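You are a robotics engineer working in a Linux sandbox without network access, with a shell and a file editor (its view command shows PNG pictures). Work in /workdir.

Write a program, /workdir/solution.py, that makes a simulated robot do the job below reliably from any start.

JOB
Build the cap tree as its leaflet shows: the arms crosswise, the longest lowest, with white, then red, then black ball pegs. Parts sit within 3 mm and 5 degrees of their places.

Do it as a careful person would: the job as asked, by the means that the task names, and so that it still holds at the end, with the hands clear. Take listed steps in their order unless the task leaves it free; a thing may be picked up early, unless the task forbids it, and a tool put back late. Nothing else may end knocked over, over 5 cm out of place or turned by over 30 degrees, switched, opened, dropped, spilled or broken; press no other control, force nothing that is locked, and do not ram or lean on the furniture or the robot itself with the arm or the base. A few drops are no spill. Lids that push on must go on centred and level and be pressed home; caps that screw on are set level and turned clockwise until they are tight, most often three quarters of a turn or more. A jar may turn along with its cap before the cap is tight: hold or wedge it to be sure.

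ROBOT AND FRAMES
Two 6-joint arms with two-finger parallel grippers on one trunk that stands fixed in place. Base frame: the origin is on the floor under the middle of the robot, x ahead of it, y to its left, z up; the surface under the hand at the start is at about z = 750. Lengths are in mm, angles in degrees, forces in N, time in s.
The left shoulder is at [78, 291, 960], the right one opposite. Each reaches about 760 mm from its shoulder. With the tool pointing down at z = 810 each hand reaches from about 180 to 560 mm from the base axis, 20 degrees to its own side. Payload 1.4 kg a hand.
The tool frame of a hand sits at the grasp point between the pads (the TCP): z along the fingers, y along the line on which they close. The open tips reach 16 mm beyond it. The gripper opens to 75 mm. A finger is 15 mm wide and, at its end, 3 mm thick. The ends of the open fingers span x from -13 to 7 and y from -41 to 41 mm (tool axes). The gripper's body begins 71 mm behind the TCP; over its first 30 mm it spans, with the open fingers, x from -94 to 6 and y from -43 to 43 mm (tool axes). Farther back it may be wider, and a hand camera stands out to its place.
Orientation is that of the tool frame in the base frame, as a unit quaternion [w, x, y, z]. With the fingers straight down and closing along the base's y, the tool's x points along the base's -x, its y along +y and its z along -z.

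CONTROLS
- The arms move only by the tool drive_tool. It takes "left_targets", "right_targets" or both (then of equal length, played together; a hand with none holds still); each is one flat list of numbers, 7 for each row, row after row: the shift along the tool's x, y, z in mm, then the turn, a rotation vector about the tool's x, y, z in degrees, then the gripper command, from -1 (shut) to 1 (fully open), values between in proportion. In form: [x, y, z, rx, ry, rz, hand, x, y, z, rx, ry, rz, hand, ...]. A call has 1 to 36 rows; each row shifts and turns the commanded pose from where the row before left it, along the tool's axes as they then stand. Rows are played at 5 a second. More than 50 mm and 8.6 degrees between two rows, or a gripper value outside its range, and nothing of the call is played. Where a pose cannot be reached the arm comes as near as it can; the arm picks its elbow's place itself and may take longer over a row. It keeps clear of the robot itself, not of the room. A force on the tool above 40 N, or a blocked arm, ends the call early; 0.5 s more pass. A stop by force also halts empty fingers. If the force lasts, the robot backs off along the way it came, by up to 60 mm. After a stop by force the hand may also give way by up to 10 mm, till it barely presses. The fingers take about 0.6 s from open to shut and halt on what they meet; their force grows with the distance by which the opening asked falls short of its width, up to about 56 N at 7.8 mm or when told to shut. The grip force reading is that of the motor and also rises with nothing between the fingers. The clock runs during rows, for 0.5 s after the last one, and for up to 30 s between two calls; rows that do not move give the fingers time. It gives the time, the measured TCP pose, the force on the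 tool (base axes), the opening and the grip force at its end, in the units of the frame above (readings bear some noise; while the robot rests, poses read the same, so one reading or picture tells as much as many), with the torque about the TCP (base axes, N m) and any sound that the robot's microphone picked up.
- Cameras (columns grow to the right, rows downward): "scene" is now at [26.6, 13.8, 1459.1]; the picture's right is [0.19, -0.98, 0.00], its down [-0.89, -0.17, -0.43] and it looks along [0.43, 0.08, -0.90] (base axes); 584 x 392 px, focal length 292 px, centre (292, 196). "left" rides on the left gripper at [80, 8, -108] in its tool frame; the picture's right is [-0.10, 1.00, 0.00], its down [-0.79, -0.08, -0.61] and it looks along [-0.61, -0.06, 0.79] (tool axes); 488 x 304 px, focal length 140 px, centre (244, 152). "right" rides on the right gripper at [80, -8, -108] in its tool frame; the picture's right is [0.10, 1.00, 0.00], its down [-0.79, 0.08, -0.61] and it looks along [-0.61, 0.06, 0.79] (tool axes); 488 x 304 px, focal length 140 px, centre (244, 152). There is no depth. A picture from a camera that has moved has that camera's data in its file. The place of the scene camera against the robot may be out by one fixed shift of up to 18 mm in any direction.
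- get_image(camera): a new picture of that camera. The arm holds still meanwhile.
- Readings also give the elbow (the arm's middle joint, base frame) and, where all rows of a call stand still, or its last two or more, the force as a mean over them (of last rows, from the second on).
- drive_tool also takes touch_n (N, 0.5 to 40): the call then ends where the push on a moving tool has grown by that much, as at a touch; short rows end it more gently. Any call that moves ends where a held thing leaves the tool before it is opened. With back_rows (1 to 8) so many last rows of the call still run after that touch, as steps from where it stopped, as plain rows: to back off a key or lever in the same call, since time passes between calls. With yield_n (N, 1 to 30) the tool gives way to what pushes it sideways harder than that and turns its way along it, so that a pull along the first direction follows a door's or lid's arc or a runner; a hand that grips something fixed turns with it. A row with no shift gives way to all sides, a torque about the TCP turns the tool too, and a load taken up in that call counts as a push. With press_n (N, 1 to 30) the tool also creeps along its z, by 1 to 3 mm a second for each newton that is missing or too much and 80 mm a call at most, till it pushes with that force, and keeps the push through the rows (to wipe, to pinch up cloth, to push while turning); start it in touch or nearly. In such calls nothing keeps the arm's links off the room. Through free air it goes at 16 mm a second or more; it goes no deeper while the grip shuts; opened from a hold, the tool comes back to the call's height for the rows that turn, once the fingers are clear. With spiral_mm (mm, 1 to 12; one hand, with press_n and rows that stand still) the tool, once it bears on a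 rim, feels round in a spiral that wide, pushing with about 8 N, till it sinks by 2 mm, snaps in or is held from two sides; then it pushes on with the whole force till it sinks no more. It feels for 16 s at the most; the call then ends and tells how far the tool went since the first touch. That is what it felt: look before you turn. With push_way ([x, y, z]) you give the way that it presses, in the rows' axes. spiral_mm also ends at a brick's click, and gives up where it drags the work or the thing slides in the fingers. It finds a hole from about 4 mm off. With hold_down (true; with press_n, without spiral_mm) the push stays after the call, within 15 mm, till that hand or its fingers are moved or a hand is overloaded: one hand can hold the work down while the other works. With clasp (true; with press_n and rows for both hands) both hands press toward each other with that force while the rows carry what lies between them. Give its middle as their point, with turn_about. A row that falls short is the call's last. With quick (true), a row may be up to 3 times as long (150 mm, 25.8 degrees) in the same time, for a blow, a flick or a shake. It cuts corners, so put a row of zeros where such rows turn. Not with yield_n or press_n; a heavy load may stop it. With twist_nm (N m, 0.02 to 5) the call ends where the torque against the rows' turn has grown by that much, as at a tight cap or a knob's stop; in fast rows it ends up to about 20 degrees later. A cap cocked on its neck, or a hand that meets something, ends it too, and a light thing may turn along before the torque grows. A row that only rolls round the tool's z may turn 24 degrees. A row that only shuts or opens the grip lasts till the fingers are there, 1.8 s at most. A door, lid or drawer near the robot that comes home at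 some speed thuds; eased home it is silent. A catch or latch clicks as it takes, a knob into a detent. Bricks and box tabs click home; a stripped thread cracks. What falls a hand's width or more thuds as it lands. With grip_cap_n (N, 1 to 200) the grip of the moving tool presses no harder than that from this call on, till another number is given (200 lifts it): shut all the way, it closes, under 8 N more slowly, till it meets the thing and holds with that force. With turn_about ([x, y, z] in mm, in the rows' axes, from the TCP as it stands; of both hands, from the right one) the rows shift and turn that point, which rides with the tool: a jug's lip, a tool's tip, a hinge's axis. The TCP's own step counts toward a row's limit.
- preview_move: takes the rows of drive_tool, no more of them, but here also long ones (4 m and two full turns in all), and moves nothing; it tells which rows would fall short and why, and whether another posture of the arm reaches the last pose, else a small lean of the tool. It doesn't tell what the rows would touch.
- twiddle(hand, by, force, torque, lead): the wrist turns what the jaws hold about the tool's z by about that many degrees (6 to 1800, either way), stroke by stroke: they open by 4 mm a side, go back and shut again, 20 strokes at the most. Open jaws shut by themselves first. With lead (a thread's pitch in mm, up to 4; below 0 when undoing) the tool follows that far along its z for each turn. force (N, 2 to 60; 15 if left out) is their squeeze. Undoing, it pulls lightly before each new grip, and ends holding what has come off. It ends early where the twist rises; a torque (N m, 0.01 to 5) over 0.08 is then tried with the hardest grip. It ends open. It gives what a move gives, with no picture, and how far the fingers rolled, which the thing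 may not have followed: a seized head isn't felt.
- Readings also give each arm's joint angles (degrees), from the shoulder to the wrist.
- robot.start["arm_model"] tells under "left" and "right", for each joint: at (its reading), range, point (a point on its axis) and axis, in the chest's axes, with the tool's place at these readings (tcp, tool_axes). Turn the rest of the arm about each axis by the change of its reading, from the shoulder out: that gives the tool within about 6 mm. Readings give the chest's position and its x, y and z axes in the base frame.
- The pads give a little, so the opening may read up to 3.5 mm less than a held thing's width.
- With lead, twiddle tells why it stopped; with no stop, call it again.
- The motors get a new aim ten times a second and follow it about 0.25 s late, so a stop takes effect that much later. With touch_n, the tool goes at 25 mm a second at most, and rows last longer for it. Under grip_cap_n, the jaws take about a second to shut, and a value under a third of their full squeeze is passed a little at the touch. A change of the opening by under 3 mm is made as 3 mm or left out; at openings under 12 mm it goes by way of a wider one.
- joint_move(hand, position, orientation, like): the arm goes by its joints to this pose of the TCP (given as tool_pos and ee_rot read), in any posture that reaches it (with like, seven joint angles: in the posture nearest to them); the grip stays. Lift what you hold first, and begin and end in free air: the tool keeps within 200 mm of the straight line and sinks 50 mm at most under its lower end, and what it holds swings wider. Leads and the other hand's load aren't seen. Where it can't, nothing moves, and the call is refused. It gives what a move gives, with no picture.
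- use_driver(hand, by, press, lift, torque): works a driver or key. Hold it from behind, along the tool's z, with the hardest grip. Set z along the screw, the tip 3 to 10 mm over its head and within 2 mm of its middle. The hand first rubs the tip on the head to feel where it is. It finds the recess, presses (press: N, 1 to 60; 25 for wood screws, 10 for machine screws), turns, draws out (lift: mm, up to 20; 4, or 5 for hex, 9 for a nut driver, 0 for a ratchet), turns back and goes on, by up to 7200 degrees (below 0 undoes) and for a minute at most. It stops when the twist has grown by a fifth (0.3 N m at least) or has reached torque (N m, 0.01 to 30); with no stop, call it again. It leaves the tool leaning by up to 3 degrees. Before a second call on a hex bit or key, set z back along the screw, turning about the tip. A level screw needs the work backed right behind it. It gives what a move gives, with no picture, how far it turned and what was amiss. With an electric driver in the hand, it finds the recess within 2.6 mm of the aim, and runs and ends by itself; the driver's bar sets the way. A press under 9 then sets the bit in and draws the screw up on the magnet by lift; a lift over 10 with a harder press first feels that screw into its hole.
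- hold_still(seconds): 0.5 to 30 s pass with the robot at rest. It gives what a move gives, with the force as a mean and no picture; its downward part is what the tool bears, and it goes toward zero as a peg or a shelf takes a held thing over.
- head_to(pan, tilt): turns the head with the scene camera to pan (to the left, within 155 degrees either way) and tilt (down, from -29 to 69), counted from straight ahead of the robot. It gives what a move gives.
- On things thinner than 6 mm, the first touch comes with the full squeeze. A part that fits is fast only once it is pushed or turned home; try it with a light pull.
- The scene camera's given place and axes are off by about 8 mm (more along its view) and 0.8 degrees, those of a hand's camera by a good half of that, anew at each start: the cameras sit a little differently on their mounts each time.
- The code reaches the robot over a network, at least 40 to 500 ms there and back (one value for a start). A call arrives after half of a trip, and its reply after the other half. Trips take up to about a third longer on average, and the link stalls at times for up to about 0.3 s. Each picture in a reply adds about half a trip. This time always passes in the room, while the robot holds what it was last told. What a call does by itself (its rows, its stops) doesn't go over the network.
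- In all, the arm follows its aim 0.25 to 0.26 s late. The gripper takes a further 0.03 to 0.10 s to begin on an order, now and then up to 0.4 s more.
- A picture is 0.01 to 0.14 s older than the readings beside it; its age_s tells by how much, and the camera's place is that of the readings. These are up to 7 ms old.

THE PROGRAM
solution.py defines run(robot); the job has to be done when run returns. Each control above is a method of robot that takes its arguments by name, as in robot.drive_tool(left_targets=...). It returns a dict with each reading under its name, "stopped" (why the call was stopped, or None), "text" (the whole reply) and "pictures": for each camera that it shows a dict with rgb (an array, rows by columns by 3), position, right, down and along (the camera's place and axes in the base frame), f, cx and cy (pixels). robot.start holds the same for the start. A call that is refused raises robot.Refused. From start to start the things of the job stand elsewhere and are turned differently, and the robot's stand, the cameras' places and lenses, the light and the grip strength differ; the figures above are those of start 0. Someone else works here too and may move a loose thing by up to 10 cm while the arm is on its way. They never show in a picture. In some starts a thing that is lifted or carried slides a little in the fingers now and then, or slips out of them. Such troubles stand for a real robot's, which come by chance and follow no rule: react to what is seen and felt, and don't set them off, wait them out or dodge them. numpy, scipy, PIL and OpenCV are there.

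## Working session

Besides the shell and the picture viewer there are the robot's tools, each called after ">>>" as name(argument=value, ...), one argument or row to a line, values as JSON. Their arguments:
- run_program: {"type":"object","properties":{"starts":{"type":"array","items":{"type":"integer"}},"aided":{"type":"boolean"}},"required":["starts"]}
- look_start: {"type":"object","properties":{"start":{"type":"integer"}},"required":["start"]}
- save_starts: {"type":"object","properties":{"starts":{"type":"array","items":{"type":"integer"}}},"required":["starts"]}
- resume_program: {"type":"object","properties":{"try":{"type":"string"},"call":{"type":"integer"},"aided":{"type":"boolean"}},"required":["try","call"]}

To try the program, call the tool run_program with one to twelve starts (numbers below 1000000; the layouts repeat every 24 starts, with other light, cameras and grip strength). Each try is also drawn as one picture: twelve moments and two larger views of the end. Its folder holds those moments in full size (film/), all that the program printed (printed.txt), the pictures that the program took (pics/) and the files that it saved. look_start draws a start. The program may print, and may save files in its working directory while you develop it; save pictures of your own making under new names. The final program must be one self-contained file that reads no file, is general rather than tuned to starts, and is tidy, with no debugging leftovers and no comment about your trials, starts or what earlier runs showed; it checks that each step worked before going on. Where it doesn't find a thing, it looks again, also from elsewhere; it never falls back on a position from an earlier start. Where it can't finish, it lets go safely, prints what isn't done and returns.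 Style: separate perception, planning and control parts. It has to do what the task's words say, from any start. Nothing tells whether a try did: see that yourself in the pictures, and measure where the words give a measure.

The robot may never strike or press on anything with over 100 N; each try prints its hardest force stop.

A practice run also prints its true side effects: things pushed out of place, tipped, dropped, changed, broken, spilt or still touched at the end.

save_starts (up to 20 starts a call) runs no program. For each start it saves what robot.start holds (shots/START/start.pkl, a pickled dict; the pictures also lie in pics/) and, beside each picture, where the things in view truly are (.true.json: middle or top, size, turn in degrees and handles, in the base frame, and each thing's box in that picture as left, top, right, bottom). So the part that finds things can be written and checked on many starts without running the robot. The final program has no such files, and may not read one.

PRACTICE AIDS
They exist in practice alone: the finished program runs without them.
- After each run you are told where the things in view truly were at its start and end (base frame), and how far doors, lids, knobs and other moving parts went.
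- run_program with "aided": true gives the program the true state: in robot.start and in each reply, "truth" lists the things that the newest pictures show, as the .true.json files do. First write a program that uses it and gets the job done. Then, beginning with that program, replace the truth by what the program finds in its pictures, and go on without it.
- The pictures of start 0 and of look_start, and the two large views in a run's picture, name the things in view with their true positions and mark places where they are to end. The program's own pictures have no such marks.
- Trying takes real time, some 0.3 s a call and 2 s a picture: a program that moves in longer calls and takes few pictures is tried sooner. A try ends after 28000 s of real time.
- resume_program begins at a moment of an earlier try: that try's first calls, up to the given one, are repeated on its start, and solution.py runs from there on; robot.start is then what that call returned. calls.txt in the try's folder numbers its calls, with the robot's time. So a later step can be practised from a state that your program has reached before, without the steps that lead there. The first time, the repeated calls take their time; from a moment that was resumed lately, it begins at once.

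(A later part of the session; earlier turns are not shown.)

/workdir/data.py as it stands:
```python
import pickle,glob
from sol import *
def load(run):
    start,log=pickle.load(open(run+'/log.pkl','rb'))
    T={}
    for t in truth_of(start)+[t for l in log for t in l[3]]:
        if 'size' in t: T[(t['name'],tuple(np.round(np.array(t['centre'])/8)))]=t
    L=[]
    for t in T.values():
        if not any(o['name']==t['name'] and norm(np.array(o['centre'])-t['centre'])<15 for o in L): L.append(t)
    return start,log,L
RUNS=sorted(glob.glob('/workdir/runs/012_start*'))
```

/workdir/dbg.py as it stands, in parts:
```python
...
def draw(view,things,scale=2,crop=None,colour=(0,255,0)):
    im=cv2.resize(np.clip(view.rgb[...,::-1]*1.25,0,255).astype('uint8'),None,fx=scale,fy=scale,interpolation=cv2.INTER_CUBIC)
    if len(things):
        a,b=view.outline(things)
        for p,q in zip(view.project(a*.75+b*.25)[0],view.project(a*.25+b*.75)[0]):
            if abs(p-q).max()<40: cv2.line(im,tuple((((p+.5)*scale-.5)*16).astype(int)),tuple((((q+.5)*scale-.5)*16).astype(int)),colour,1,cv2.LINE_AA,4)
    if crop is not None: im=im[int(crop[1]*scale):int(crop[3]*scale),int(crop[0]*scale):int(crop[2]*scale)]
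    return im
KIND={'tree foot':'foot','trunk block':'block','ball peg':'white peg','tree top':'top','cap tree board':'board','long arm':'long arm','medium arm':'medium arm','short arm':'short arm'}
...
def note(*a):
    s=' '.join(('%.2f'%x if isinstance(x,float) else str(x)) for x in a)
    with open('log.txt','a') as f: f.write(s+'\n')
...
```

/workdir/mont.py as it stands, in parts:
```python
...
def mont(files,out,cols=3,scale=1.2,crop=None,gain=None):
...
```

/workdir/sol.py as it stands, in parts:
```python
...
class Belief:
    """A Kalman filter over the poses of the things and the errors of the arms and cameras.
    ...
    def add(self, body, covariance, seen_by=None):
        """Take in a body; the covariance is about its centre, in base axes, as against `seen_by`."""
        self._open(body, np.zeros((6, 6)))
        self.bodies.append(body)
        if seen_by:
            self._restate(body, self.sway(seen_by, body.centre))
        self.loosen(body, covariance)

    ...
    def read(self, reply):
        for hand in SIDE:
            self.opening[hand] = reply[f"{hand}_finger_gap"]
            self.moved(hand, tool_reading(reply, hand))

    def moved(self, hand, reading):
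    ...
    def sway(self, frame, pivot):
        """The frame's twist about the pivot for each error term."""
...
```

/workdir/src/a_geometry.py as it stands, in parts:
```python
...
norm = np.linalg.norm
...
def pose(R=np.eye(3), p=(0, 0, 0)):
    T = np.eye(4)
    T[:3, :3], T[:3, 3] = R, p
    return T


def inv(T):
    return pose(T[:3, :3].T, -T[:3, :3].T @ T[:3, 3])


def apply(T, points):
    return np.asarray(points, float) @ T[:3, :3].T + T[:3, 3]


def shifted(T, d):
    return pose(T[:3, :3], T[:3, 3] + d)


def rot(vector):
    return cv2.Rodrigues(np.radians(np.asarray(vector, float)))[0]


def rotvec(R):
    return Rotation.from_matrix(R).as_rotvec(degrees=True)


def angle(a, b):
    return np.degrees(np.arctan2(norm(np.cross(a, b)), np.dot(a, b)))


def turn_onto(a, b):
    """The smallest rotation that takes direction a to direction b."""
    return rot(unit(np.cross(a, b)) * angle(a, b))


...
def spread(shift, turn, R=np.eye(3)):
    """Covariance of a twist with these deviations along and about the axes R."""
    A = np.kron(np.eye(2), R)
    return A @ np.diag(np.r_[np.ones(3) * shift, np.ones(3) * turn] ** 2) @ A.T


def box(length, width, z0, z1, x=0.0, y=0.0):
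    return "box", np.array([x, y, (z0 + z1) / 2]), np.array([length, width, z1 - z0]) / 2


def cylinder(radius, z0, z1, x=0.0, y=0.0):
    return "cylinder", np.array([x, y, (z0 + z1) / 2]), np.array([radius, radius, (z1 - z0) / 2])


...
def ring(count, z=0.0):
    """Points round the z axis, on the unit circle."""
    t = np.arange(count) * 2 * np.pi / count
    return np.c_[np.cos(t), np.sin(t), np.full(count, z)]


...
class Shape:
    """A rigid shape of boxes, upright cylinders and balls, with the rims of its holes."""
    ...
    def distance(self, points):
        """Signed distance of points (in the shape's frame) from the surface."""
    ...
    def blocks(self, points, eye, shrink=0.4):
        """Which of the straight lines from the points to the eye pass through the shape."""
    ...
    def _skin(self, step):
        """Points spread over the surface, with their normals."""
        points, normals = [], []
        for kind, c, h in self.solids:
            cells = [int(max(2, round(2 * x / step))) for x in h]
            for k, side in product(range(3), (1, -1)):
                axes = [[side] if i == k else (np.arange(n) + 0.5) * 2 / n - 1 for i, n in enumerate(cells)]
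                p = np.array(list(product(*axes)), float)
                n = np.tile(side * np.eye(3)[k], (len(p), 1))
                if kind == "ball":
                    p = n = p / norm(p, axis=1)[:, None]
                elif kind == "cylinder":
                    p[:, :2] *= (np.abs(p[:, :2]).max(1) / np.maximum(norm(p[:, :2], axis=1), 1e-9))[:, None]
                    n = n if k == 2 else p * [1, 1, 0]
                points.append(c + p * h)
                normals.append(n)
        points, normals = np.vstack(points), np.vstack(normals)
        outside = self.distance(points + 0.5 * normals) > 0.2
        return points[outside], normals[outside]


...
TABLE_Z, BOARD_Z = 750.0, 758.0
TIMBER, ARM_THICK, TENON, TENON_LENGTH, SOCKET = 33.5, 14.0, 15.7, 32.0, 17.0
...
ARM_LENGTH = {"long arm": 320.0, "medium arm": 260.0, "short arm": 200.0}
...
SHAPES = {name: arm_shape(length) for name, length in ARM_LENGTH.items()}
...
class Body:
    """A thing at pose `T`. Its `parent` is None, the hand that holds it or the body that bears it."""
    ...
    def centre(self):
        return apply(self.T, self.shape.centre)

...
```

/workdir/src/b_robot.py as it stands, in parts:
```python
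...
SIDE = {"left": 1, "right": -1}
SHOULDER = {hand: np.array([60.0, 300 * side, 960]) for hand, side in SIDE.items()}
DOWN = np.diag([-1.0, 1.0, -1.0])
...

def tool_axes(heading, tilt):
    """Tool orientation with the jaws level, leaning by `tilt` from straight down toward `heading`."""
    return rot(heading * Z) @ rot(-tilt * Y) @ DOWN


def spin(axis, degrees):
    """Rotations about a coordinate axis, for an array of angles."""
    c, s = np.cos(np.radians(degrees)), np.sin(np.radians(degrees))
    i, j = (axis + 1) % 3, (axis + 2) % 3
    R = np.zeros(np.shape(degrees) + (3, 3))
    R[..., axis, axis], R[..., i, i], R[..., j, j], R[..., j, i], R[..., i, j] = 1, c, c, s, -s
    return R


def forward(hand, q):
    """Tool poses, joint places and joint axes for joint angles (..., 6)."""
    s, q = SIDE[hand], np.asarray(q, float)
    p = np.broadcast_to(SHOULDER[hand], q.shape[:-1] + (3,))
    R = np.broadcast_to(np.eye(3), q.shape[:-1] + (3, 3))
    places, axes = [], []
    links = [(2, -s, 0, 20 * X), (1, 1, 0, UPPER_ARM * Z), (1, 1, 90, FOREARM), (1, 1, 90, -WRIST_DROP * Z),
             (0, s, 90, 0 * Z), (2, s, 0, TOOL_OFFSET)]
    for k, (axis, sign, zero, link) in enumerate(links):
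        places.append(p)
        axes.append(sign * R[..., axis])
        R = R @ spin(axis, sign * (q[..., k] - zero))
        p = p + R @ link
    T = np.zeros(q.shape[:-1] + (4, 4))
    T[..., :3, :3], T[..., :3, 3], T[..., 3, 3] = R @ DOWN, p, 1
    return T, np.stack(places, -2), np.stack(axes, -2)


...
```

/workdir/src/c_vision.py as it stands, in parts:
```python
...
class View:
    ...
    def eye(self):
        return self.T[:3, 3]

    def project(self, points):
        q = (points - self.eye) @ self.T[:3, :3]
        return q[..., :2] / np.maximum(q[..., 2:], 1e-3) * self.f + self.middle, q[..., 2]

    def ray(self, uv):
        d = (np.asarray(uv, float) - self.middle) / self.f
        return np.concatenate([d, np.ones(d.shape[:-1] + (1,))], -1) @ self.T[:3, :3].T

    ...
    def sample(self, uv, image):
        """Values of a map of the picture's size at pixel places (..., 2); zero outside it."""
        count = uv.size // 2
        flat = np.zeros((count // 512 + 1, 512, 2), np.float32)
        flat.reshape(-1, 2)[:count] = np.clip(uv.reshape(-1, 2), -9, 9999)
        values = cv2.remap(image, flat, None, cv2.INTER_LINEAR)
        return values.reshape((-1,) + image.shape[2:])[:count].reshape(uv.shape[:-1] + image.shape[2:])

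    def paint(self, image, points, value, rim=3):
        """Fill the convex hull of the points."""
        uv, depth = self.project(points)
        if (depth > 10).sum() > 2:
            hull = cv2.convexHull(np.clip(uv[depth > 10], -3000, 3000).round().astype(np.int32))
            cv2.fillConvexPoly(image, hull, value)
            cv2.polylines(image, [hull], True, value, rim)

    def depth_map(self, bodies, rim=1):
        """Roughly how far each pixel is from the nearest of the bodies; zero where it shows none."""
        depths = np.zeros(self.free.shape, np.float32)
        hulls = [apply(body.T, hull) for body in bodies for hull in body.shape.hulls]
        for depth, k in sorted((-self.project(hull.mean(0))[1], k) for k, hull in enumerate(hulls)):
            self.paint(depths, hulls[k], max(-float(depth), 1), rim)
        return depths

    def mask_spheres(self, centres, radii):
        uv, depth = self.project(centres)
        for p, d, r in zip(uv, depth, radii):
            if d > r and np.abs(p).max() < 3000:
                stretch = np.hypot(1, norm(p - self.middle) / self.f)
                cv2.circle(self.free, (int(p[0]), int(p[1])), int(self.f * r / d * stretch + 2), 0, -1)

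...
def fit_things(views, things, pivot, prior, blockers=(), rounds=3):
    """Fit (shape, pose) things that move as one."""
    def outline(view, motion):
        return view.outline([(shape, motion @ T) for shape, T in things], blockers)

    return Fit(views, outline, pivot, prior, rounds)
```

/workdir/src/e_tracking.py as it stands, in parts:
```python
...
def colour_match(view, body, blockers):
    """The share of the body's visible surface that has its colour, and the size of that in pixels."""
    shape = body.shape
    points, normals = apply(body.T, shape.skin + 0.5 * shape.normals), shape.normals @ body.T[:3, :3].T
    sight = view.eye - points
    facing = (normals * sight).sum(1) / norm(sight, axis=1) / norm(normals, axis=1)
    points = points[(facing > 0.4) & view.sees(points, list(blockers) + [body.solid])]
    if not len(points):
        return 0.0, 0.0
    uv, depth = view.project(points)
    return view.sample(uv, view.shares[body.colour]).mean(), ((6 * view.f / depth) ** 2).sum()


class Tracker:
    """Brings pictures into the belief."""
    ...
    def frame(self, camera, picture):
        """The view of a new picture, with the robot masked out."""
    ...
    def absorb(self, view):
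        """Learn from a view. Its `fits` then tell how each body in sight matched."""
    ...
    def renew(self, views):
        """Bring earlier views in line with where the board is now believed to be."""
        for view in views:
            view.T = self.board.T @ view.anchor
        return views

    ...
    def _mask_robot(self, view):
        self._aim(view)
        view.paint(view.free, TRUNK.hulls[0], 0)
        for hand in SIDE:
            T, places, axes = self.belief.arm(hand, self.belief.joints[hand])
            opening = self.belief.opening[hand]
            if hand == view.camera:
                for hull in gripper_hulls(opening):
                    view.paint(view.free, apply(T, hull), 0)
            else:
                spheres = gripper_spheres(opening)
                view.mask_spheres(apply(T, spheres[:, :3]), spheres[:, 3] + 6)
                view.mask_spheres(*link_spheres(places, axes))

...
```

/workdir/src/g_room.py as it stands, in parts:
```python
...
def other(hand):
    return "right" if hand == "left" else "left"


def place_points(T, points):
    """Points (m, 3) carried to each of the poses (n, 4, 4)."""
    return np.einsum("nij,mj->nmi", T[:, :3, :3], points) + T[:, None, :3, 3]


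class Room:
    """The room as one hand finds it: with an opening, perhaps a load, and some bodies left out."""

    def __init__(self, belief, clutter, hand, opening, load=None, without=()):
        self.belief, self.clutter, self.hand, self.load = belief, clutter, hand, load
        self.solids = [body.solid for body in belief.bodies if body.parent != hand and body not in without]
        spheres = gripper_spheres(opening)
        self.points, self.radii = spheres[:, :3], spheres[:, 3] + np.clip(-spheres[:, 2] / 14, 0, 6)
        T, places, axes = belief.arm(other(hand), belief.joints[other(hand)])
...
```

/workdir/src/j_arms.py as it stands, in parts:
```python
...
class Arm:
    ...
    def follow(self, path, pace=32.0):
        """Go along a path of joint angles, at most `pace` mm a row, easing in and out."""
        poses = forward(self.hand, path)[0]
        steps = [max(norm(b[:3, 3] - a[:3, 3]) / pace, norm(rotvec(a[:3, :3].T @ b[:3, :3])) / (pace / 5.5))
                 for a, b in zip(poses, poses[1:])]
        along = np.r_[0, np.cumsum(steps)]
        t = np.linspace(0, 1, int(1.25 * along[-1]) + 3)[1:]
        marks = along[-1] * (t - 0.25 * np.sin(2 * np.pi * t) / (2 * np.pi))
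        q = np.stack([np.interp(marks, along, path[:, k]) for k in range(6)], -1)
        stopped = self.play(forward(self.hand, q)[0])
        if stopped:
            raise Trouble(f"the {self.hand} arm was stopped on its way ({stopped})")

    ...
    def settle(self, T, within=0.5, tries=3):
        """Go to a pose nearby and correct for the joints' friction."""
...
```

View /workdir/v/a.png

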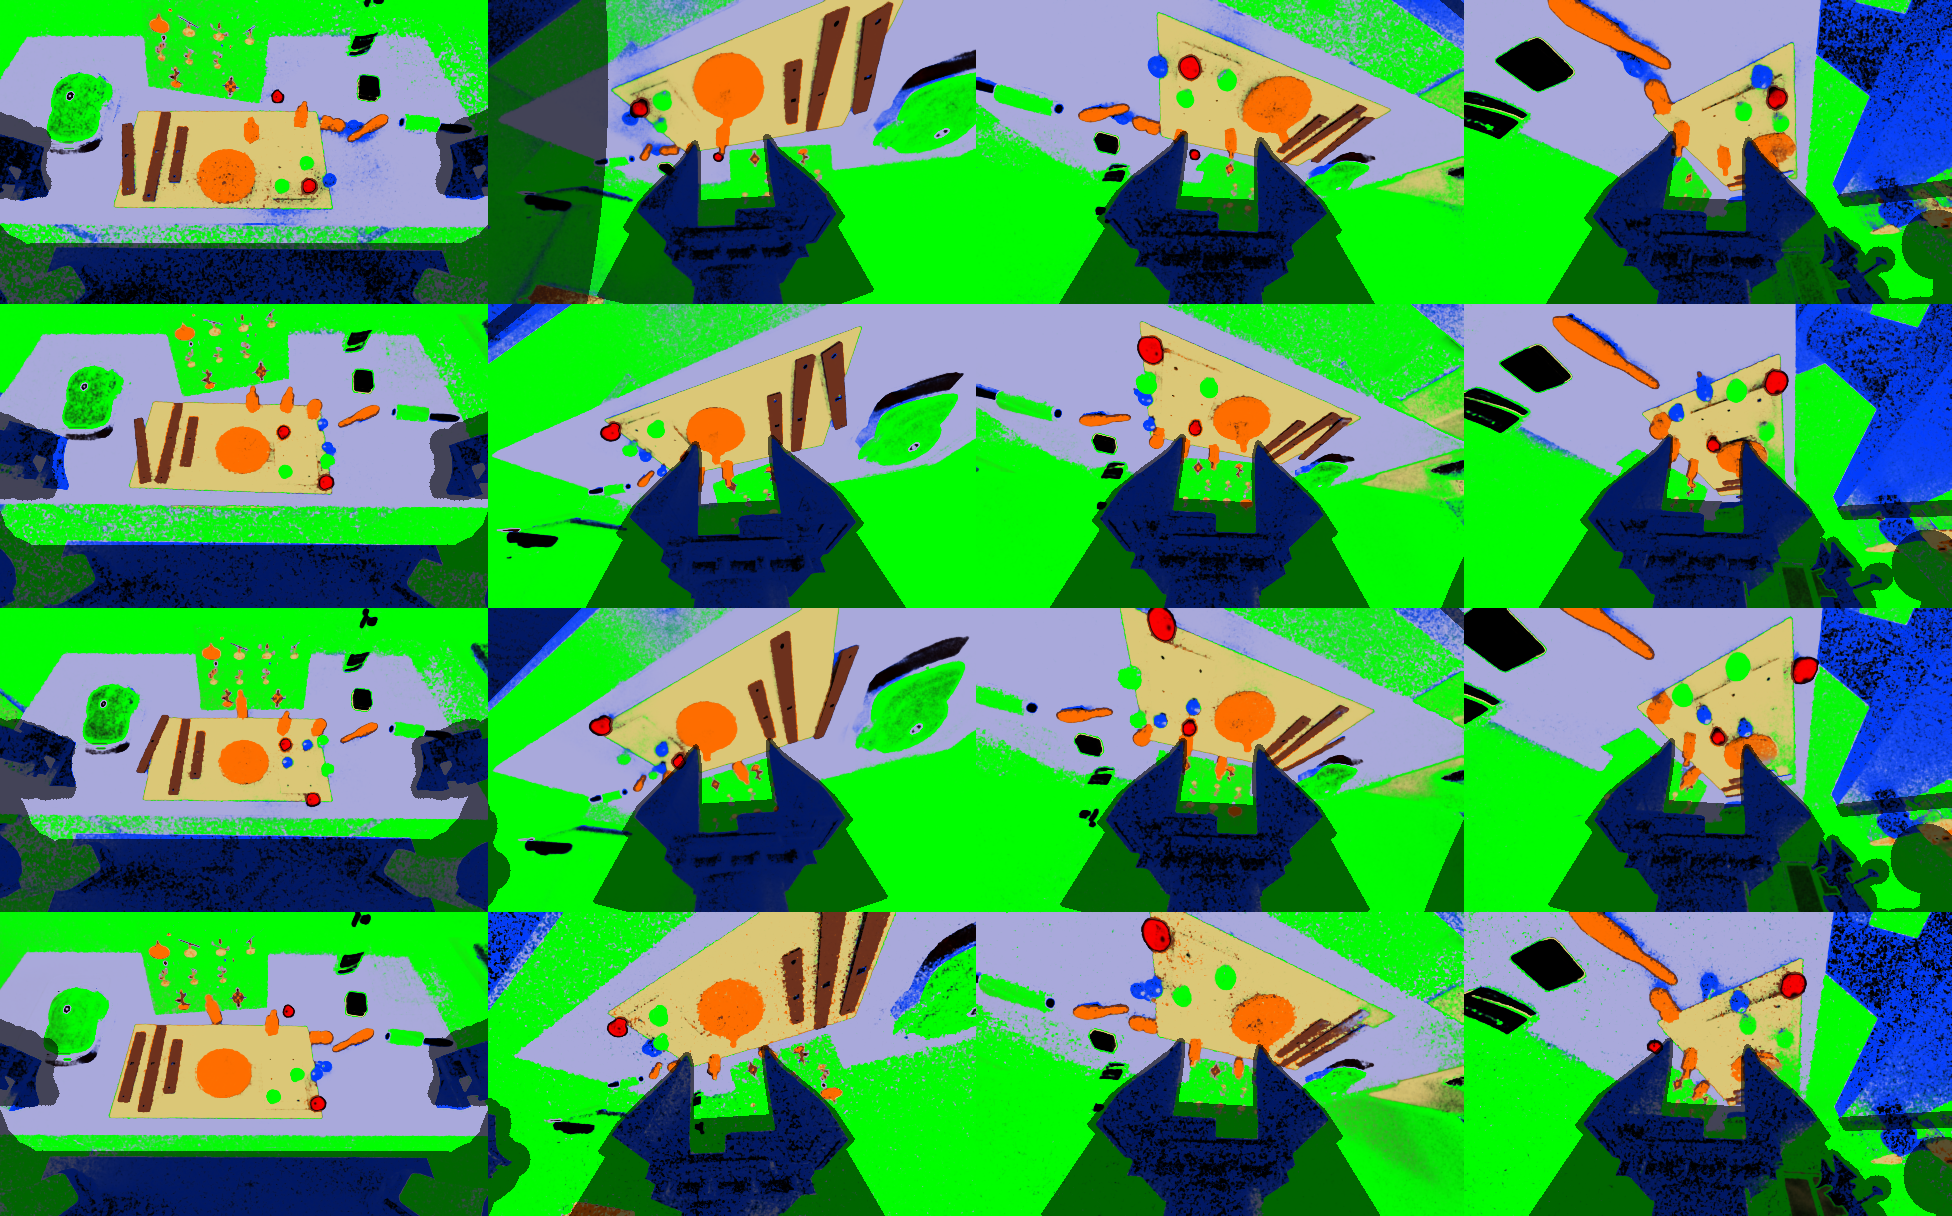

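```bash
cd /workdir && python3 - <<'E'
s=open('src/b_robot.py').read()
a=s.index('TRUNK = ');b=s.index('\n\n\ndef tool_axes')
s=s[:a]+'''CHEST = Shape([box(350, 900, 850, 888, -25)])
TRUNK = Shape(CHEST.solids + [cylinder(42, 888, 1500, 10)]
              + [cylinder(62, 888, 1010, *SHOULDER[hand][:2]) for hand in SIDE])'''+s[b:]
open('src/b_robot.py','w').write(s)
s=open('src/e_tracking.py').read()
s=s.replace("        view.paint(view.free, TRUNK.hulls[0], 0)\n","        view.mask_shape(CHEST, 10)\n")
open('src/e_tracking.py','w').write(s)
s=open('src/c_vision.py').read()
s=s.replace('''    def mask_spheres(self''','''    def mask_shape(self, shape, margin):
        rows, columns = self.free.shape
        uv = np.stack(np.meshgrid(np.arange(columns // 4) * 4 + 1.5, np.arange(rows // 4) * 4 + 1.5), -1)
        hidden = shape.blocks(self.eye + 2000 * self.ray(uv).reshape(-1, 3), self.eye, -margin)
        self.free[cv2.resize(np.uint8(hidden).reshape(uv.shape[:2]), (columns, rows)) > 0] = 0

    def mask_spheres(self''')
open('src/c_vision.py','w').write(s)
s=open('src/a_geometry.py').read()
s=s.replace('''        points, normals = np.vstack(points), np.vstack(normals)
''','''        points, normals = np.vstack(points), np.vstack(normals)
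        normals /= norm(normals, axis=1)[:, None]
''')
s=s.replace('''def shifted(T, d):''','''def poses(R, p):
    """Poses (..., 4, 4) from rotations (..., 3, 3) and places (..., 3)."""
    T = np.zeros(np.shape(R)[:-2] + (4, 4))
    T[..., :3, :3], T[..., :3, 3], T[..., 3, 3] = R, p, 1
    return T


def place_points(T, points):
    """Points (m, 3) carried to each of the poses (n, 4, 4)."""
    return points @ T[:, :3, :3].transpose(0, 2, 1) + T[:, None, :3, 3]


def shifted(T, d):''')
s=s.replace('''def rotvec(R):''','''def spin(axis, degrees):
    """Rotations about a coordinate axis, for an array of angles."""
    c, s = np.cos(np.radians(degrees)), np.sin(np.radians(degrees))
    i, j = (axis + 1) % 3, (axis + 2) % 3
    R = np.zeros(np.shape(degrees) + (3, 3))
    R[..., axis, axis], R[..., i, i], R[..., j, j], R[..., j, i], R[..., i, j] = 1, c, c, s, -s
    return R


def rotvec(R):''')
open('src/a_geometry.py','w').write(s)
s=open('src/b_robot.py').read()
a=s.index('def spin(');b=s.index('def forward(')
s=s[:a]+s[b:]
s=s.replace('''    T = np.zeros(q.shape[:-1] + (4, 4))
    T[..., :3, :3], T[..., :3, 3], T[..., 3, 3] = R @ DOWN, p, 1
    return T, np.stack''','''    return poses(R @ DOWN, p), np.stack''')
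open('src/b_robot.py','w').write(s)
s=open('src/g_room.py').read()
a=s.index('def place_points(');b=s.index('class Room')
s=s[:a]+s[b:]
open('src/g_room.py','w').write(s)
s=open('src/j_arms.py').read()
s=s.replace('''        poses = forward(self.hand, path)[0]''','''        tools = forward(self.hand, path)[0]''').replace("zip(poses, poses[1:])","zip(tools, tools[1:])")
open('src/j_arms.py','w').write(s)
s=open('src/e_tracking.py').read()
s=s.replace(" / norm(normals, axis=1)","")
open('src/e_tracking.py','w').write(s)
E
cat > src/f_search.py <<'E'

# =============================================================================
# Perception: finding things whose place is not known
# =============================================================================

TABLE_AREA = np.array([[100.0, -720], [860, 720]])
# For each kind: radius of the blob it makes, heights of that blob over the table, tilt when lying.
BLOBS = {"foot": (75, (33,), 0), "arm": (17, (14, 22, 40), 0), "block": (19, (17, 30, 45, 60), 90),
         "top": (22, (24, 36, 50, 64), 82), "peg": (18, (19, 30, 42, 54), 73)}


def area_grid(cell):
    return np.stack(np.meshgrid(*(np.arange(*ends, cell) for ends in TABLE_AREA.T), indexing="ij"), -1)


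def at_level(xy, z):
    return np.concatenate([xy, np.full(xy.shape[:-1] + (1,), z)], -1)


def find_board(view):
    """The board's pose: the warm-coloured rectangle on the table, its rack told by the edges."""
    cell, grid = 5.0, area_grid(5.0)
    warmth = view.tones[..., 1] - view.tones[..., 2]
    vote = np.float32(np.where(warmth - np.median(warmth) > 0.22, 1, -1) * view.free)
    vote = view.sample(view.project(at_level(grid, BOARD_Z))[0], vote)
    around = at_level(np.stack(np.mgrid[-80:81, -80:81], -1) * cell, 4)
    guesses = []
    for yaw in range(0, 180, 2):
        outside = SHAPES["board"].distance(around @ rot(yaw * Z))
        match = cv2.filter2D(vote, -1, np.float32(np.where(outside < 0, 1, -1.0 * (outside < 25))),
                             borderType=cv2.BORDER_CONSTANT)
        guesses.append((match.max(), yaw, *grid.reshape(-1, 2)[match.argmax()]))
    _, yaw, x, y = max(guesses)
    fits = []
    for T in (pose(rot((yaw + half) * Z), [x, y, TABLE_Z]) for half in (0, 180)):
        fit = fit_things([view], [(SHAPES["board"], T)], T[:3, 3], spread((8, 8, 10), (1, 1, 2)))
        fits.append((fit.score, fit.quality, fit.motion @ T))
    _, quality, T = max(fits, key=lambda f: f[0])
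    return T if quality > 0.4 else None


def rest_spread(body):
    """How unsure the pose of a newly found body is, about its centre."""
    if body.kind == "arm":
        return spread(3, (5, 1, 1.5), body.T[:3, :3])
    if angle(body.axis, Z) > 25:
        return spread(3, 9)
    return spread(3, (1, 1, 15))


class Search:
    """Looks for parts in several views at once, wherever the known bodies do not explain the pixels."""

    def __init__(self, views, known):
        self.views, self.known, self.rng = views, list(known), np.random.default_rng(0)
        parts = [body for body in known if body.kind != "board"]
        self.open = [np.float32(view.free * (view.depth_map(parts, 2) == 0)) for view in views]

    def candidates(self, name, near=None, count=6):
        """The likeliest places of such a part as bodies, each with a `merit` between 0 and 1."""
        model = Body(name, np.eye(4))
        self.maps = [np.dstack([view.shares[model.colour] * part, part]) for view, part in zip(self.views, self.open)]
        found = [self._grow(model, seed) for seed in self._seeds(model, near, count)]
        best = max([body.merit for body in found], default=0)
        return [self._polish(body) for body in found if body.merit > max(0.2, 0.6 * best)]

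    def _contrast(self, inner, outer, clear, radius):
        """Mean over the views of how much more the inner points show the colour than those around.

        `outer(view)` gives the points around, `clear(view, points)` which of them count.
        """
        total, weight = 0.0, 0.3
        for view, colour in zip(self.views, self.maps):
            uv, depth = view.project(inner)
            inside = view.sample(uv, colour).mean(1) * (depth.min(1) > 20)[:, None]
            around = outer(view)
            counts = clear(view, around)[..., None]
            beside = (view.sample(view.project(around)[0], colour) * counts).sum(1)
            trust = inside[:, 1] * np.sqrt(np.minimum(radius * view.f / np.maximum(depth[:, 0], 20) / 8, 2))
            total += trust * (inside[:, 0] / (inside[:, 1] + 1e-3) - beside[:, 0] / (beside[:, 1] + 1e-3))
            weight += trust
        return total / weight

    def _seeds(self, model, near, count):
        radius, heights, _ = BLOBS[model.kind]
        xy = area_grid(10.0).reshape(-1, 2)
        if near is not None:
            xy = xy[norm(xy - near[:2], axis=1) < 45]
        centres = np.vstack([at_level(xy, TABLE_Z + height) for height in heights])

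        def halo(view):
            sight = centres - view.eye
            sight /= norm(sight, axis=1)[:, None]
            spokes = np.cross(sight[:, None], ring(8) @ view.T[:3, :3].T)
            return centres[:, None] + 1.6 * radius * spokes / (norm(spokes, axis=2, keepdims=True) + 1e-6)

        merit = self._contrast(centres[:, None] + 0.5 * radius * ring(5), halo,
                               lambda view, points: np.ones(points.shape[:2]), radius)
        for _ in range(count):
            if not len(merit) or merit.max() < 0.12:
                return
            seed = centres[merit.argmax()]
            merit[norm(centres[:, :2] - seed[:2], axis=1) < max(2 * radius, model.shape.radius / 2)] = 0
            yield seed

    def _rate(self, model, guesses):
        """Poses and merits for rows of centre, tilt, heading and spin."""
        shape = model.shape
        R = spin(2, guesses[:, 4]) @ spin(1, guesses[:, 3]) @ spin(2, guesses[:, 5])
        T = poses(R, guesses[:, :3] - R @ shape.centre)
        some = np.linspace(0, len(shape.skin) - 1, 70).astype(int)
        shell = (shape.skin + 8 * shape.normals)[some]

        def off_the_outline(view, _):
            eyes = np.repeat(((view.eye - T[:, :3, 3])[:, None] @ R)[:, 0], len(shell), 0)
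            far = 2 * np.tile(shell, (len(T), 1)) - eyes
            return ~shape.blocks(far, eyes, -2).reshape(len(T), -1)

        merit = self._contrast(place_points(T, (shape.skin - 1.5 * shape.normals)[some]),
                               lambda view: place_points(T, shell), off_the_outline, BLOBS[model.kind][0])
        lowest = place_points(T, np.vstack(shape.hulls))[..., 2].min(1) - TABLE_Z
        return T, merit - np.maximum(-2 - lowest, 0) / 40 - np.maximum(lowest - 12, 0) / 300

    def _grow(self, model, seed):
        """The best pose near a seed, by breeding guesses."""
        rng, lying, n = self.rng, BLOBS[model.kind][2], 360
        reach = np.clip(model.shape.radius / 6, 6, 25)
        guesses = np.c_[seed + rng.normal(size=(n, 3)) * [reach, reach, 4 if lying else 1],
                        rng.choice([0, 0, lying, lying, 0.7 * lying], n), rng.random(n) * 360,
                        rng.choice([0, 0, 30, 60], n) * (lying > 0)]
        if not lying:
            guesses[:, 2] += model.shape.centre[2] - (25 if model.kind == "foot" else ARM_THICK)
        merit = self._rate(model, guesses)[1]
        for scale in (1.0, 0.7, 0.45, 0.3, 0.2):
            best = np.argsort(-merit)[:12]
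            children = np.repeat(guesses[best], 10, 0)
            step = rng.normal(size=children.shape) * scale * [reach, reach, 4 if lying else 1, 10, 500 / model.shape.radius, 20]
            step[children[:, 3] == 0, 3] = 0
            flipped = (rng.random(len(step)) < 0.1) & (children[:, 3] > 0)
            step[flipped, 4] += 180
            step[:, 5] *= lying > 0
            guesses = np.vstack([guesses[best], children + step])
            merit = np.r_[merit[best], self._rate(model, children + step)[1]]
        T, merit = self._rate(model, guesses[[merit.argmax()]])
        body = Body(model.name, T[0])
        body.merit = merit[0]
        return body

    def _polish(self, body):
        """Fit a candidate to the edges; those with a square section from several turns."""
        blockers, fits = [other.solid for other in self.known], []
        for turn in (0, 22, 45, 67) if body.kind in ("foot", "block", "top") else (0,):
            T = body.T @ pose(rot(turn * Z))
            fit = fit_things(self.views, [(body.shape, T)], body.centre, rest_spread(body), blockers)
            fits.append((fit.score, fit.quality, fit.motion @ T))
        _, quality, T = max(fits, key=lambda f: f[0])
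        polished = Body(body.name, T)
        polished.merit, polished.detail = (body.merit + quality) / 2, (body.merit, quality)
        return polished


def overlap(a, b):
    return a.shape.distance(apply(inv(a.T) @ b.T, b.shape.skin)).min() < -5


def find_parts(views, known, names, least=0.4):
    """Bodies for as many of the named parts as the views show, the clearest first."""
    names, found = list(names), []
    while names:
        search, before = Search(views, known + found), len(found)
        candidates = sorted((body for name in sorted(set(names)) for body in search.candidates(name)), key=lambda b: -b.merit)
        candidates = [c for c in candidates if not any(overlap(c, body) for body in known + found if body.kind != "board")]
        note("   cands", *["%s(%d,%d,%d t%d) %.2f %.2f;" % (c.name, *c.centre, angle(c.axis, Z), *c.detail) for c in candidates])  #DBG
        for body in candidates:
            clear = body.merit > max(least, candidates[0].merit - 0.15)
            if clear and body.name in names and not any(overlap(body, other) for other in found):
                names.remove(body.name)
                found.append(body)
        if len(found) == before:
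            break
    return found

E
python3 build.py; cat > t6.py <<'E'
from data import *
import sys,time
from mont import mont
def ground(B,b,lev):
    H=B.sway(b,b.T[:3,3])[2:5];B.settle(H,np.r_[lev-b.T[2,3],rotvec(turn_onto(b.axis,Z))[:2]],(.3,.05,.05))
def err(b,L):
    mid=apply(b.T,[0,0,b.shape.height/2]);T=[t for t in L if KIND.get(t['name'],'').split()[-1:]==[b.kind] and (b.kind!='arm' or t['name']==b.name)]
    if not T: return 99,'none'
    t=min(T,key=lambda t:norm(mid-t['centre']));e=mid-t['centre']
    yaw=np.degrees(np.arctan2(b.T[1,0],b.T[0,0]));dy=(yaw-t['yaw']+45)%90-45 if b.kind!='peg' and not t['tilt'] else 0;dt=angle(b.axis,Z)-t['tilt']
    return max(norm(e)/8,abs(dy)/8,abs(dt)/12),'%s %s dy%.0f tilt %d/%d m%.2f'%(b.name,e,dy,angle(b.axis,Z),t['tilt'],getattr(b,'merit',0))
ims=[]
for run in [RUNS[int(a)] for a in sys.argv[1:]] or RUNS:
    t0=time.time();start,log,L=load(run);B=Belief(start);tr=Tracker(B);views=[];note('RUN',run)
    for k,(c,J,p,_) in enumerate(log):
        if k in(1,4): continue
        for h in SIDE: B.moved(h,forward(h,J[h])[0])
        v=tr.frame(c,p)
        if k==0:
            bd=Body('board',find_board(v));B.add(bd,spread(6,1),('camera','scene'));ground(B,bd,750);tr.absorb(v)
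            for b in find_parts([v],B.bodies,['foot',*ARM_LENGTH]): B.add(b,rest_spread(b),bd)
        views.append(tr.absorb(v))
    t1=time.time()
    for b in find_parts(tr.renew(views),B.bodies,['top']+2*['block','red peg','white peg','black peg']): B.add(b,rest_spread(b),bd)
    E=[err(b,L) for b in B.bodies]
    print(run[-2:],len(B.bodies),'%.0f+%.0fs'%(t1-t0,time.time()-t1),'minmerit %.2f'%min(b.merit for b in B.bodies[1:]),' | '.join(s for e,s in E if e>1))
    ims.append(draw(views[0],[b.solid for b in B.bodies],2,(120,100,500,330)))
mont(ims,'v/a.png',3,.8,gain=1)
E
rm -f log.txt; export OMP_NUM_THREADS=1; time python3 t6.py 0 2 7 11; cat log.txt | cut -c1-900
```

```text
24 14 2+10s minmerit 0.59 board [6.8 5.7 0.5] dy-0 tilt 0/0 m0.00 | long arm [ 6.8  6.  -0.4] dy0 tilt 2/0 m0.80 | short arm [ 6.8  6.2 -0. ] dy-0 tilt 4/0 m0.78 | foot [5.6 7.  0.6] dy3 tilt 0/0 m0.76 | medium arm [ 8.2  8.2 -3.1] dy-0 tilt 1/0 m0.78 | black peg [8.  3.5 0.4] dy0 tilt 72/73 m0.75 | red peg [5.5 6.1 1. ] dy0 tilt 0/0 m0.72 | block [  27.5 -173.4  -41.6] dy23 tilt 88/0 m0.59 | red peg [-1.8 12.9  3. ] dy0 tilt 49/0 m0.59
28 14 2+10s minmerit 0.61 red peg [-0.8 -9.2  0. ] dy0 tilt 66/73 m0.62 | black peg [-3.4 -7.4  0.6] dy0 tilt 68/73 m0.61
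39 14 2+8s minmerit 0.56 medium arm [  8.4 -67.7  -9.3] dy2 tilt 1/0 m0.75
46 14 2+10s minmerit 0.55 board [ 9.3 -0.2  1. ] dy-0 tilt 0/0 m0.00 | long arm [10.9  1.6 -3.7] dy-0 tilt 8/0 m0.79 | short arm [-21.5 129.8  -0.1] dy0 tilt 2/0 m0.72 | foot [ 8.6 -0.6  2.4] dy-1 tilt 0/0 m0.70 | medium arm [-45.8 -72.3  16.6] dy-0 tilt 9/0 m0.66 | red peg [8.3 0.1 0.3] dy0 tilt 0/0 m0.83 | white peg [ 8.2 -0.3  2.3] dy0 tilt 0/0 m0.73 | white peg [8.2 0.  1.6] dy0 tilt 0/0 m0.72 | top [ 8.3 -0.8  1.4] dy0 tilt 81/82 m0.71 | black peg [ 8.6 -0.6 -0.2] dy0 tilt 0/0 m0.66 | block [-16.7 -12.3 -12. ] dy0 tilt 112/64 m0.63 | red peg [10.  -1.   0.9] dy0 tilt 69/73 m0.58 | block [ -30.3 -300.7  -34.6] dy10 tilt 83/0 m0.55
RUN /workdir/runs/012_start24
   cands long arm(378,343,757 t4) 0.68 0.92; short arm(376,273,765 t7) 0.66 0.89; foot(352,97,819 t0) 0.80 0.73; long arm(370,332,778 t6) 0.59 0.92; medium arm(343,339,764 t4) 0.60 0.88; short arm(435,339,765 t4) 0.63 0.81; short arm(413,409,756 t1) 0.52 0.80; long arm(407,409,756 t1) 0.53 0.76; short arm(294,329,784 t6) 0.50 0.78; medium arm(286,331,780 t6) 0.49 0.78; medium arm(438,338,766 t4) 0.52 0.74; long arm(440,338,767 t4) 0.51 0.72; short arm(329,393,784 t4) 0.45 0.75; medium arm(400,267,781 t8) 0.45 0.71; long arm(291,394,780 t4) 0.44 0.72; medium arm(437,410,756 t1) 0.43 0.66; medium arm(294,394,781 t3) 0.38 0.68; short arm(405,267,781 t8) 0.41 0.63; long arm(314,271,767 t9) 0.46 0.59;
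   cands medium arm(378,407,759 t2) 0.64 0.92; medium arm(379,409,756 t1) 0.63 0.91; medium arm(384,412,751 t1) 0.53 0.88; medium arm(352,395,780 t3) 0.48 0.78;
   cands white peg(245,-168,800 t0) 0.81 0.71; white peg(304,-152,800 t0) 0.78 0.73; black peg(587,-104,770 t72) 0.64 0.86; black peg(317,-39,801 t0) 0.71 0.75; red peg(389,-38,802 t0) 0.63 0.82; top(523,-184,798 t0) 0.76 0.65; block(523,-183,799 t0) 0.70 0.47; block(484,-361,773 t79) 0.72 0.45; red peg(186,-94,790 t56) 0.44 0.70; red peg(187,-95,790 t30) 0.47 0.66; top(543,109,793 t0) 0.68 0.45; block(479,-352,781 t80) 0.65 0.44; top(471,-179,775 t96) 0.60 0.44; top(489,-368,770 t91) 0.63 0.41; top(480,-361,782 t93) 0.58 0.37; block(470,-179,777 t99) 0.52 0.41; white peg(161,268,772 t80) 0.52 0.32; block(456,-299,789 t82) 0.43 0.28;
   cands block(459,-175,800 t0) 0.78 0.70; red peg(186,-95,790 t49) 0.47 0.71; red peg(187,-95,791 t0) 0.46 0.70; block(483,-358,771 t85) 0.67 0.48; block(477,-350,783 t80) 0.65 0.42;
   cands block(486,-362,768 t88) 0.70 0.48; red peg(186,-95,790 t49) 0.47 0.71; red peg(187,-95,791 t0) 0.46 0.70; block(478,-352,784 t76) 0.64 0.42; block(454,-322,786 t94) 0.46 0.38;
RUN /workdir/runs/012_start28
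   cands medium arm(449,368,755 t1) 0.61 0.90; foot(374,53,817 t0) 0.79 0.71; short arm(471,371,760 t2) 0.62 0.75; medium arm(408,270,767 t6) 0.56 0.74; short arm(443,200,782 t9) 0.55 0.74; medium arm(435,355,780 t5) 0.52 0.76; short arm(376,272,763 t5) 0.51 0.73; long arm(476,263,781 t7) 0.46 0.75; medium arm(400,263,783 t7) 0.47 0.72; short arm(440,199,784 t1) 0.52 0.65; long arm(396,271,763 t6) 0.51 0.65; long arm(418,360,756 t2) 0.49 0.65; short arm(460,361,780 t4) 0.51 0.62; short arm(388,350,763 t5) 0.48 0.65; long arm(528,269,765 t4) 0.44 0.67; long arm(360,264,783 t8) 0.37 0.66; medium arm(477,200,781 t1) 0.42 0.59; long arm(415,350,780 t5) 0.42 0.55; medium arm(362,344,763 t5) 0.40 0.52;
   cands long arm(456,271,761 t5) 0.62 0.86; long arm(443,263,784 t8) 0.51 0.83; long arm(527,270,763 t3) 0.45 0.63; long arm(343,272,764 t6) 0.42 0.59;
   cands black peg(357,-233,799 t0) 0.71 0.75; white peg(338,-98,802 t0) 0.75 0.69; white peg(409,-174,802 t0) 0.81 0.63; block(584,-179,801 t0) 0.72 0.68; red peg(337,-173,801 t0) 0.60 0.76; top(568,-288,773 t80) 0.63 0.72; top(525,-16,799 t0) 0.74 0.54; red peg(690,-114,770 t66) 0.51 0.73; block(571,-428,776 t82) 0.69 0.46; top(573,-434,774 t93) 0.64 0.47; black peg(563,-352,773 t89) 0.60 0.46; block(556,-280,785 t62) 0.57 0.46; white peg(552,-598,789 t47) 0.51 0.51; top(554,-415,793 t76) 0.56 0.42; top(591,-184,775 t70) 0.53 0.44; block(552,-417,803 t69) 0.57 0.39; red peg(679,-114,782 t58) 0.42 0.52; black peg(548,-339,783 t0) 0.52 0.40; white peg(557,-536,795 t0) 0.49 0.39; block(539,-365,782 t76) 0.45 0.40;
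   cands block(525,-17,800 t0) 0.82 0.71; black peg(567,-355,770 t68) 0.61 0.61; block(573,-429,773 t82) 0.67 0.47; block(551,-408,792 t82) 0.58 0.46; black peg(535,-330,795 t0) 0.50 0.43; block(548,-408,783 t89) 0.50 0.42; black peg(126,-476,787 t33) 0.40 0.32; black peg(133,-446,798 t35) 0.39 0.27; black peg(142,-261,801 t49) 0.42 0.21;
   cands black peg(567,-355,770 t68) 0.61 0.61; black peg(535,-330,795 t0) 0.50 0.43; black peg(126,-476,787 t33) 0.40 0.32; black peg(133,-446,798 t35) 0.39 0.27; black peg(142,-261,801 t49) 0.42 0.21;
RUN /workdir/runs/012_start39
   cands short arm(429,242,756 t4) 0.69 0.92; short arm(425,240,763 t5) 0.68 0.90; foot(446,94,817 t1) 0.79 0.72; medium arm(396,308,755 t1) 0.65 0.84; long arm(418,299,776 t4) 0.54 0.94; short arm(364,304,763 t2) 0.63 0.82; short arm(411,233,783 t7) 0.60 0.83; medium arm(387,295,784 t5) 0.57 0.85; short arm(483,299,780 t3) 0.55 0.76; medium arm(382,373,780 t3) 0.45 0.86; medium arm(459,298,780 t4) 0.52 0.76; medium arm(359,303,766 t3) 0.53 0.73; short arm(398,370,786 t3) 0.49 0.77; long arm(361,304,763 t3) 0.53 0.72; medium arm(456,239,764 t6) 0.52 0.72; long arm(410,372,782 t2) 0.42 0.76; long arm(376,298,777 t4) 0.46 0.72; long arm(347,296,781 t4) 0.44 0.68; long arm(481,298,782 t4) 0.43 0.68;
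   cands black peg(341,-225,799 t0) 0.77 0.81; red peg(246,-134,798 t0) 0.73 0.79; black peg(436,-231,799 t0) 0.70 0.80; block(529,-100,800 t0) 0.70 0.73; block(626,81,769 t89) 0.70 0.72; red peg(470,-119,800 t0) 0.60 0.76; top(548,-276,772 t82) 0.62 0.72; top(549,-276,772 t82) 0.62 0.72; white peg(230,-227,791 t0) 0.65 0.68; top(625,81,771 t86) 0.67 0.58; top(529,-102,802 t1) 0.64 0.54; block(521,-402,774 t84) 0.68 0.48; black peg(347,-570,768 t70) 0.59 0.54; block(526,-407,769 t87) 0.64 0.48; top(529,-413,771 t84) 0.65 0.43; block(549,-276,771 t90) 0.56 0.49; top(523,-409,777 t92) 0.60 0.41; black peg(491,-612,796 t37) 0.47 0.53; white peg(534,-156,802 t0) 0.49 0.44; white peg(508,-519,798 t0) 0.47 0.44; white peg(667,-55,775 t66) 0.42 0.48; block(501,-369,778 t77) 0.47 0.39; black peg(380,-589,774 t67) 0.48 0.37; white peg(162,-239,769 t69) 0.44 0.35;
   cands white peg(533,-156,803 t0) 0.61 0.51; white peg(505,-516,801 t0) 0.48 0.46; white peg(675,-49,768 t64) 0.43 0.44; white peg(166,-234,772 t78) 0.42 0.32; white peg(643,491,815 t0) 0.39 0.34; white peg(479,522,784 t89) 0.39 0.30;
RUN /workdir/runs/012_start46
   cands long arm(470,285,755 t5) 0.67 0.90; short arm(435,346,763 t3) 0.63 0.80; short arm(461,212,770 t9) 0.61 0.82; foot(433,55,820 t0) 0.79 0.60; short arm(482,338,780 t5) 0.54 0.80; medium arm(407,272,783 t8) 0.52 0.79; short arm(543,280,766 t7) 0.57 0.73; short arm(487,218,758 t9) 0.60 0.70; long arm(444,350,757 t3) 0.53 0.76; medium arm(531,281,765 t7) 0.53 0.73; short arm(377,272,783 t7) 0.50 0.76; long arm(442,348,761 t4) 0.52 0.71; medium arm(393,280,763 t6) 0.54 0.69; long arm(489,339,779 t5) 0.49 0.73; long arm(538,285,755 t5) 0.52 0.67; medium arm(533,275,780 t8) 0.48 0.69; medium arm(373,279,767 t7) 0.50 0.67; medium arm(500,219,757 t8) 0.52 0.64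; long arm(405,215,763 t11) 0.42 0.54;
   cands red peg(327,-219,799 t0) 0.78 0.87; white peg(420,-170,803 t0) 0.82 0.65; white peg(348,-94,803 t0) 0.80 0.64; top(583,-280,773 t81) 0.71 0.70; top(583,-280,773 t83) 0.71 0.69; block(687,97,784 t64) 0.60 0.73; black peg(423,-229,799 t0) 0.60 0.72; block(584,-270,771 t93) 0.64 0.52; top(679,91,781 t111) 0.62 0.52; block(580,-277,780 t87) 0.65 0.47; top(625,-108,784 t125) 0.57 0.50; block(586,-413,775 t94) 0.60 0.44; top(586,-418,777 t104) 0.56 0.42; top(683,96,793 t0) 0.54 0.41; black peg(467,-263,774 t73) 0.48 0.46; black peg(147,-441,801 t39) 0.44 0.42; block(559,-376,784 t89) 0.44 0.39; block(623,-117,775 t84) 0.41 0.39; black peg(155,-407,807 t42) 0.42 0.30;
   cands black peg(423,-229,799 t0) 0.61 0.70; block(677,93,779 t112) 0.61 0.66; red peg(705,-177,770 t69) 0.44 0.72; black peg(470,-275,768 t75) 0.52 0.64; block(583,-415,774 t83) 0.63 0.47; block(592,-418,772 t84) 0.63 0.45; red peg(696,-174,779 t68) 0.43 0.55; block(576,-386,778 t84) 0.47 0.42; block(640,-108,779 t85) 0.44 0.45; red peg(694,-176,780 t37) 0.37 0.51; black peg(147,-441,801 t39) 0.44 0.42; black peg(155,-407,807 t42) 0.42 0.30;
real	0m47.413s
user	0m46.518s
sys	0m0.910s
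```

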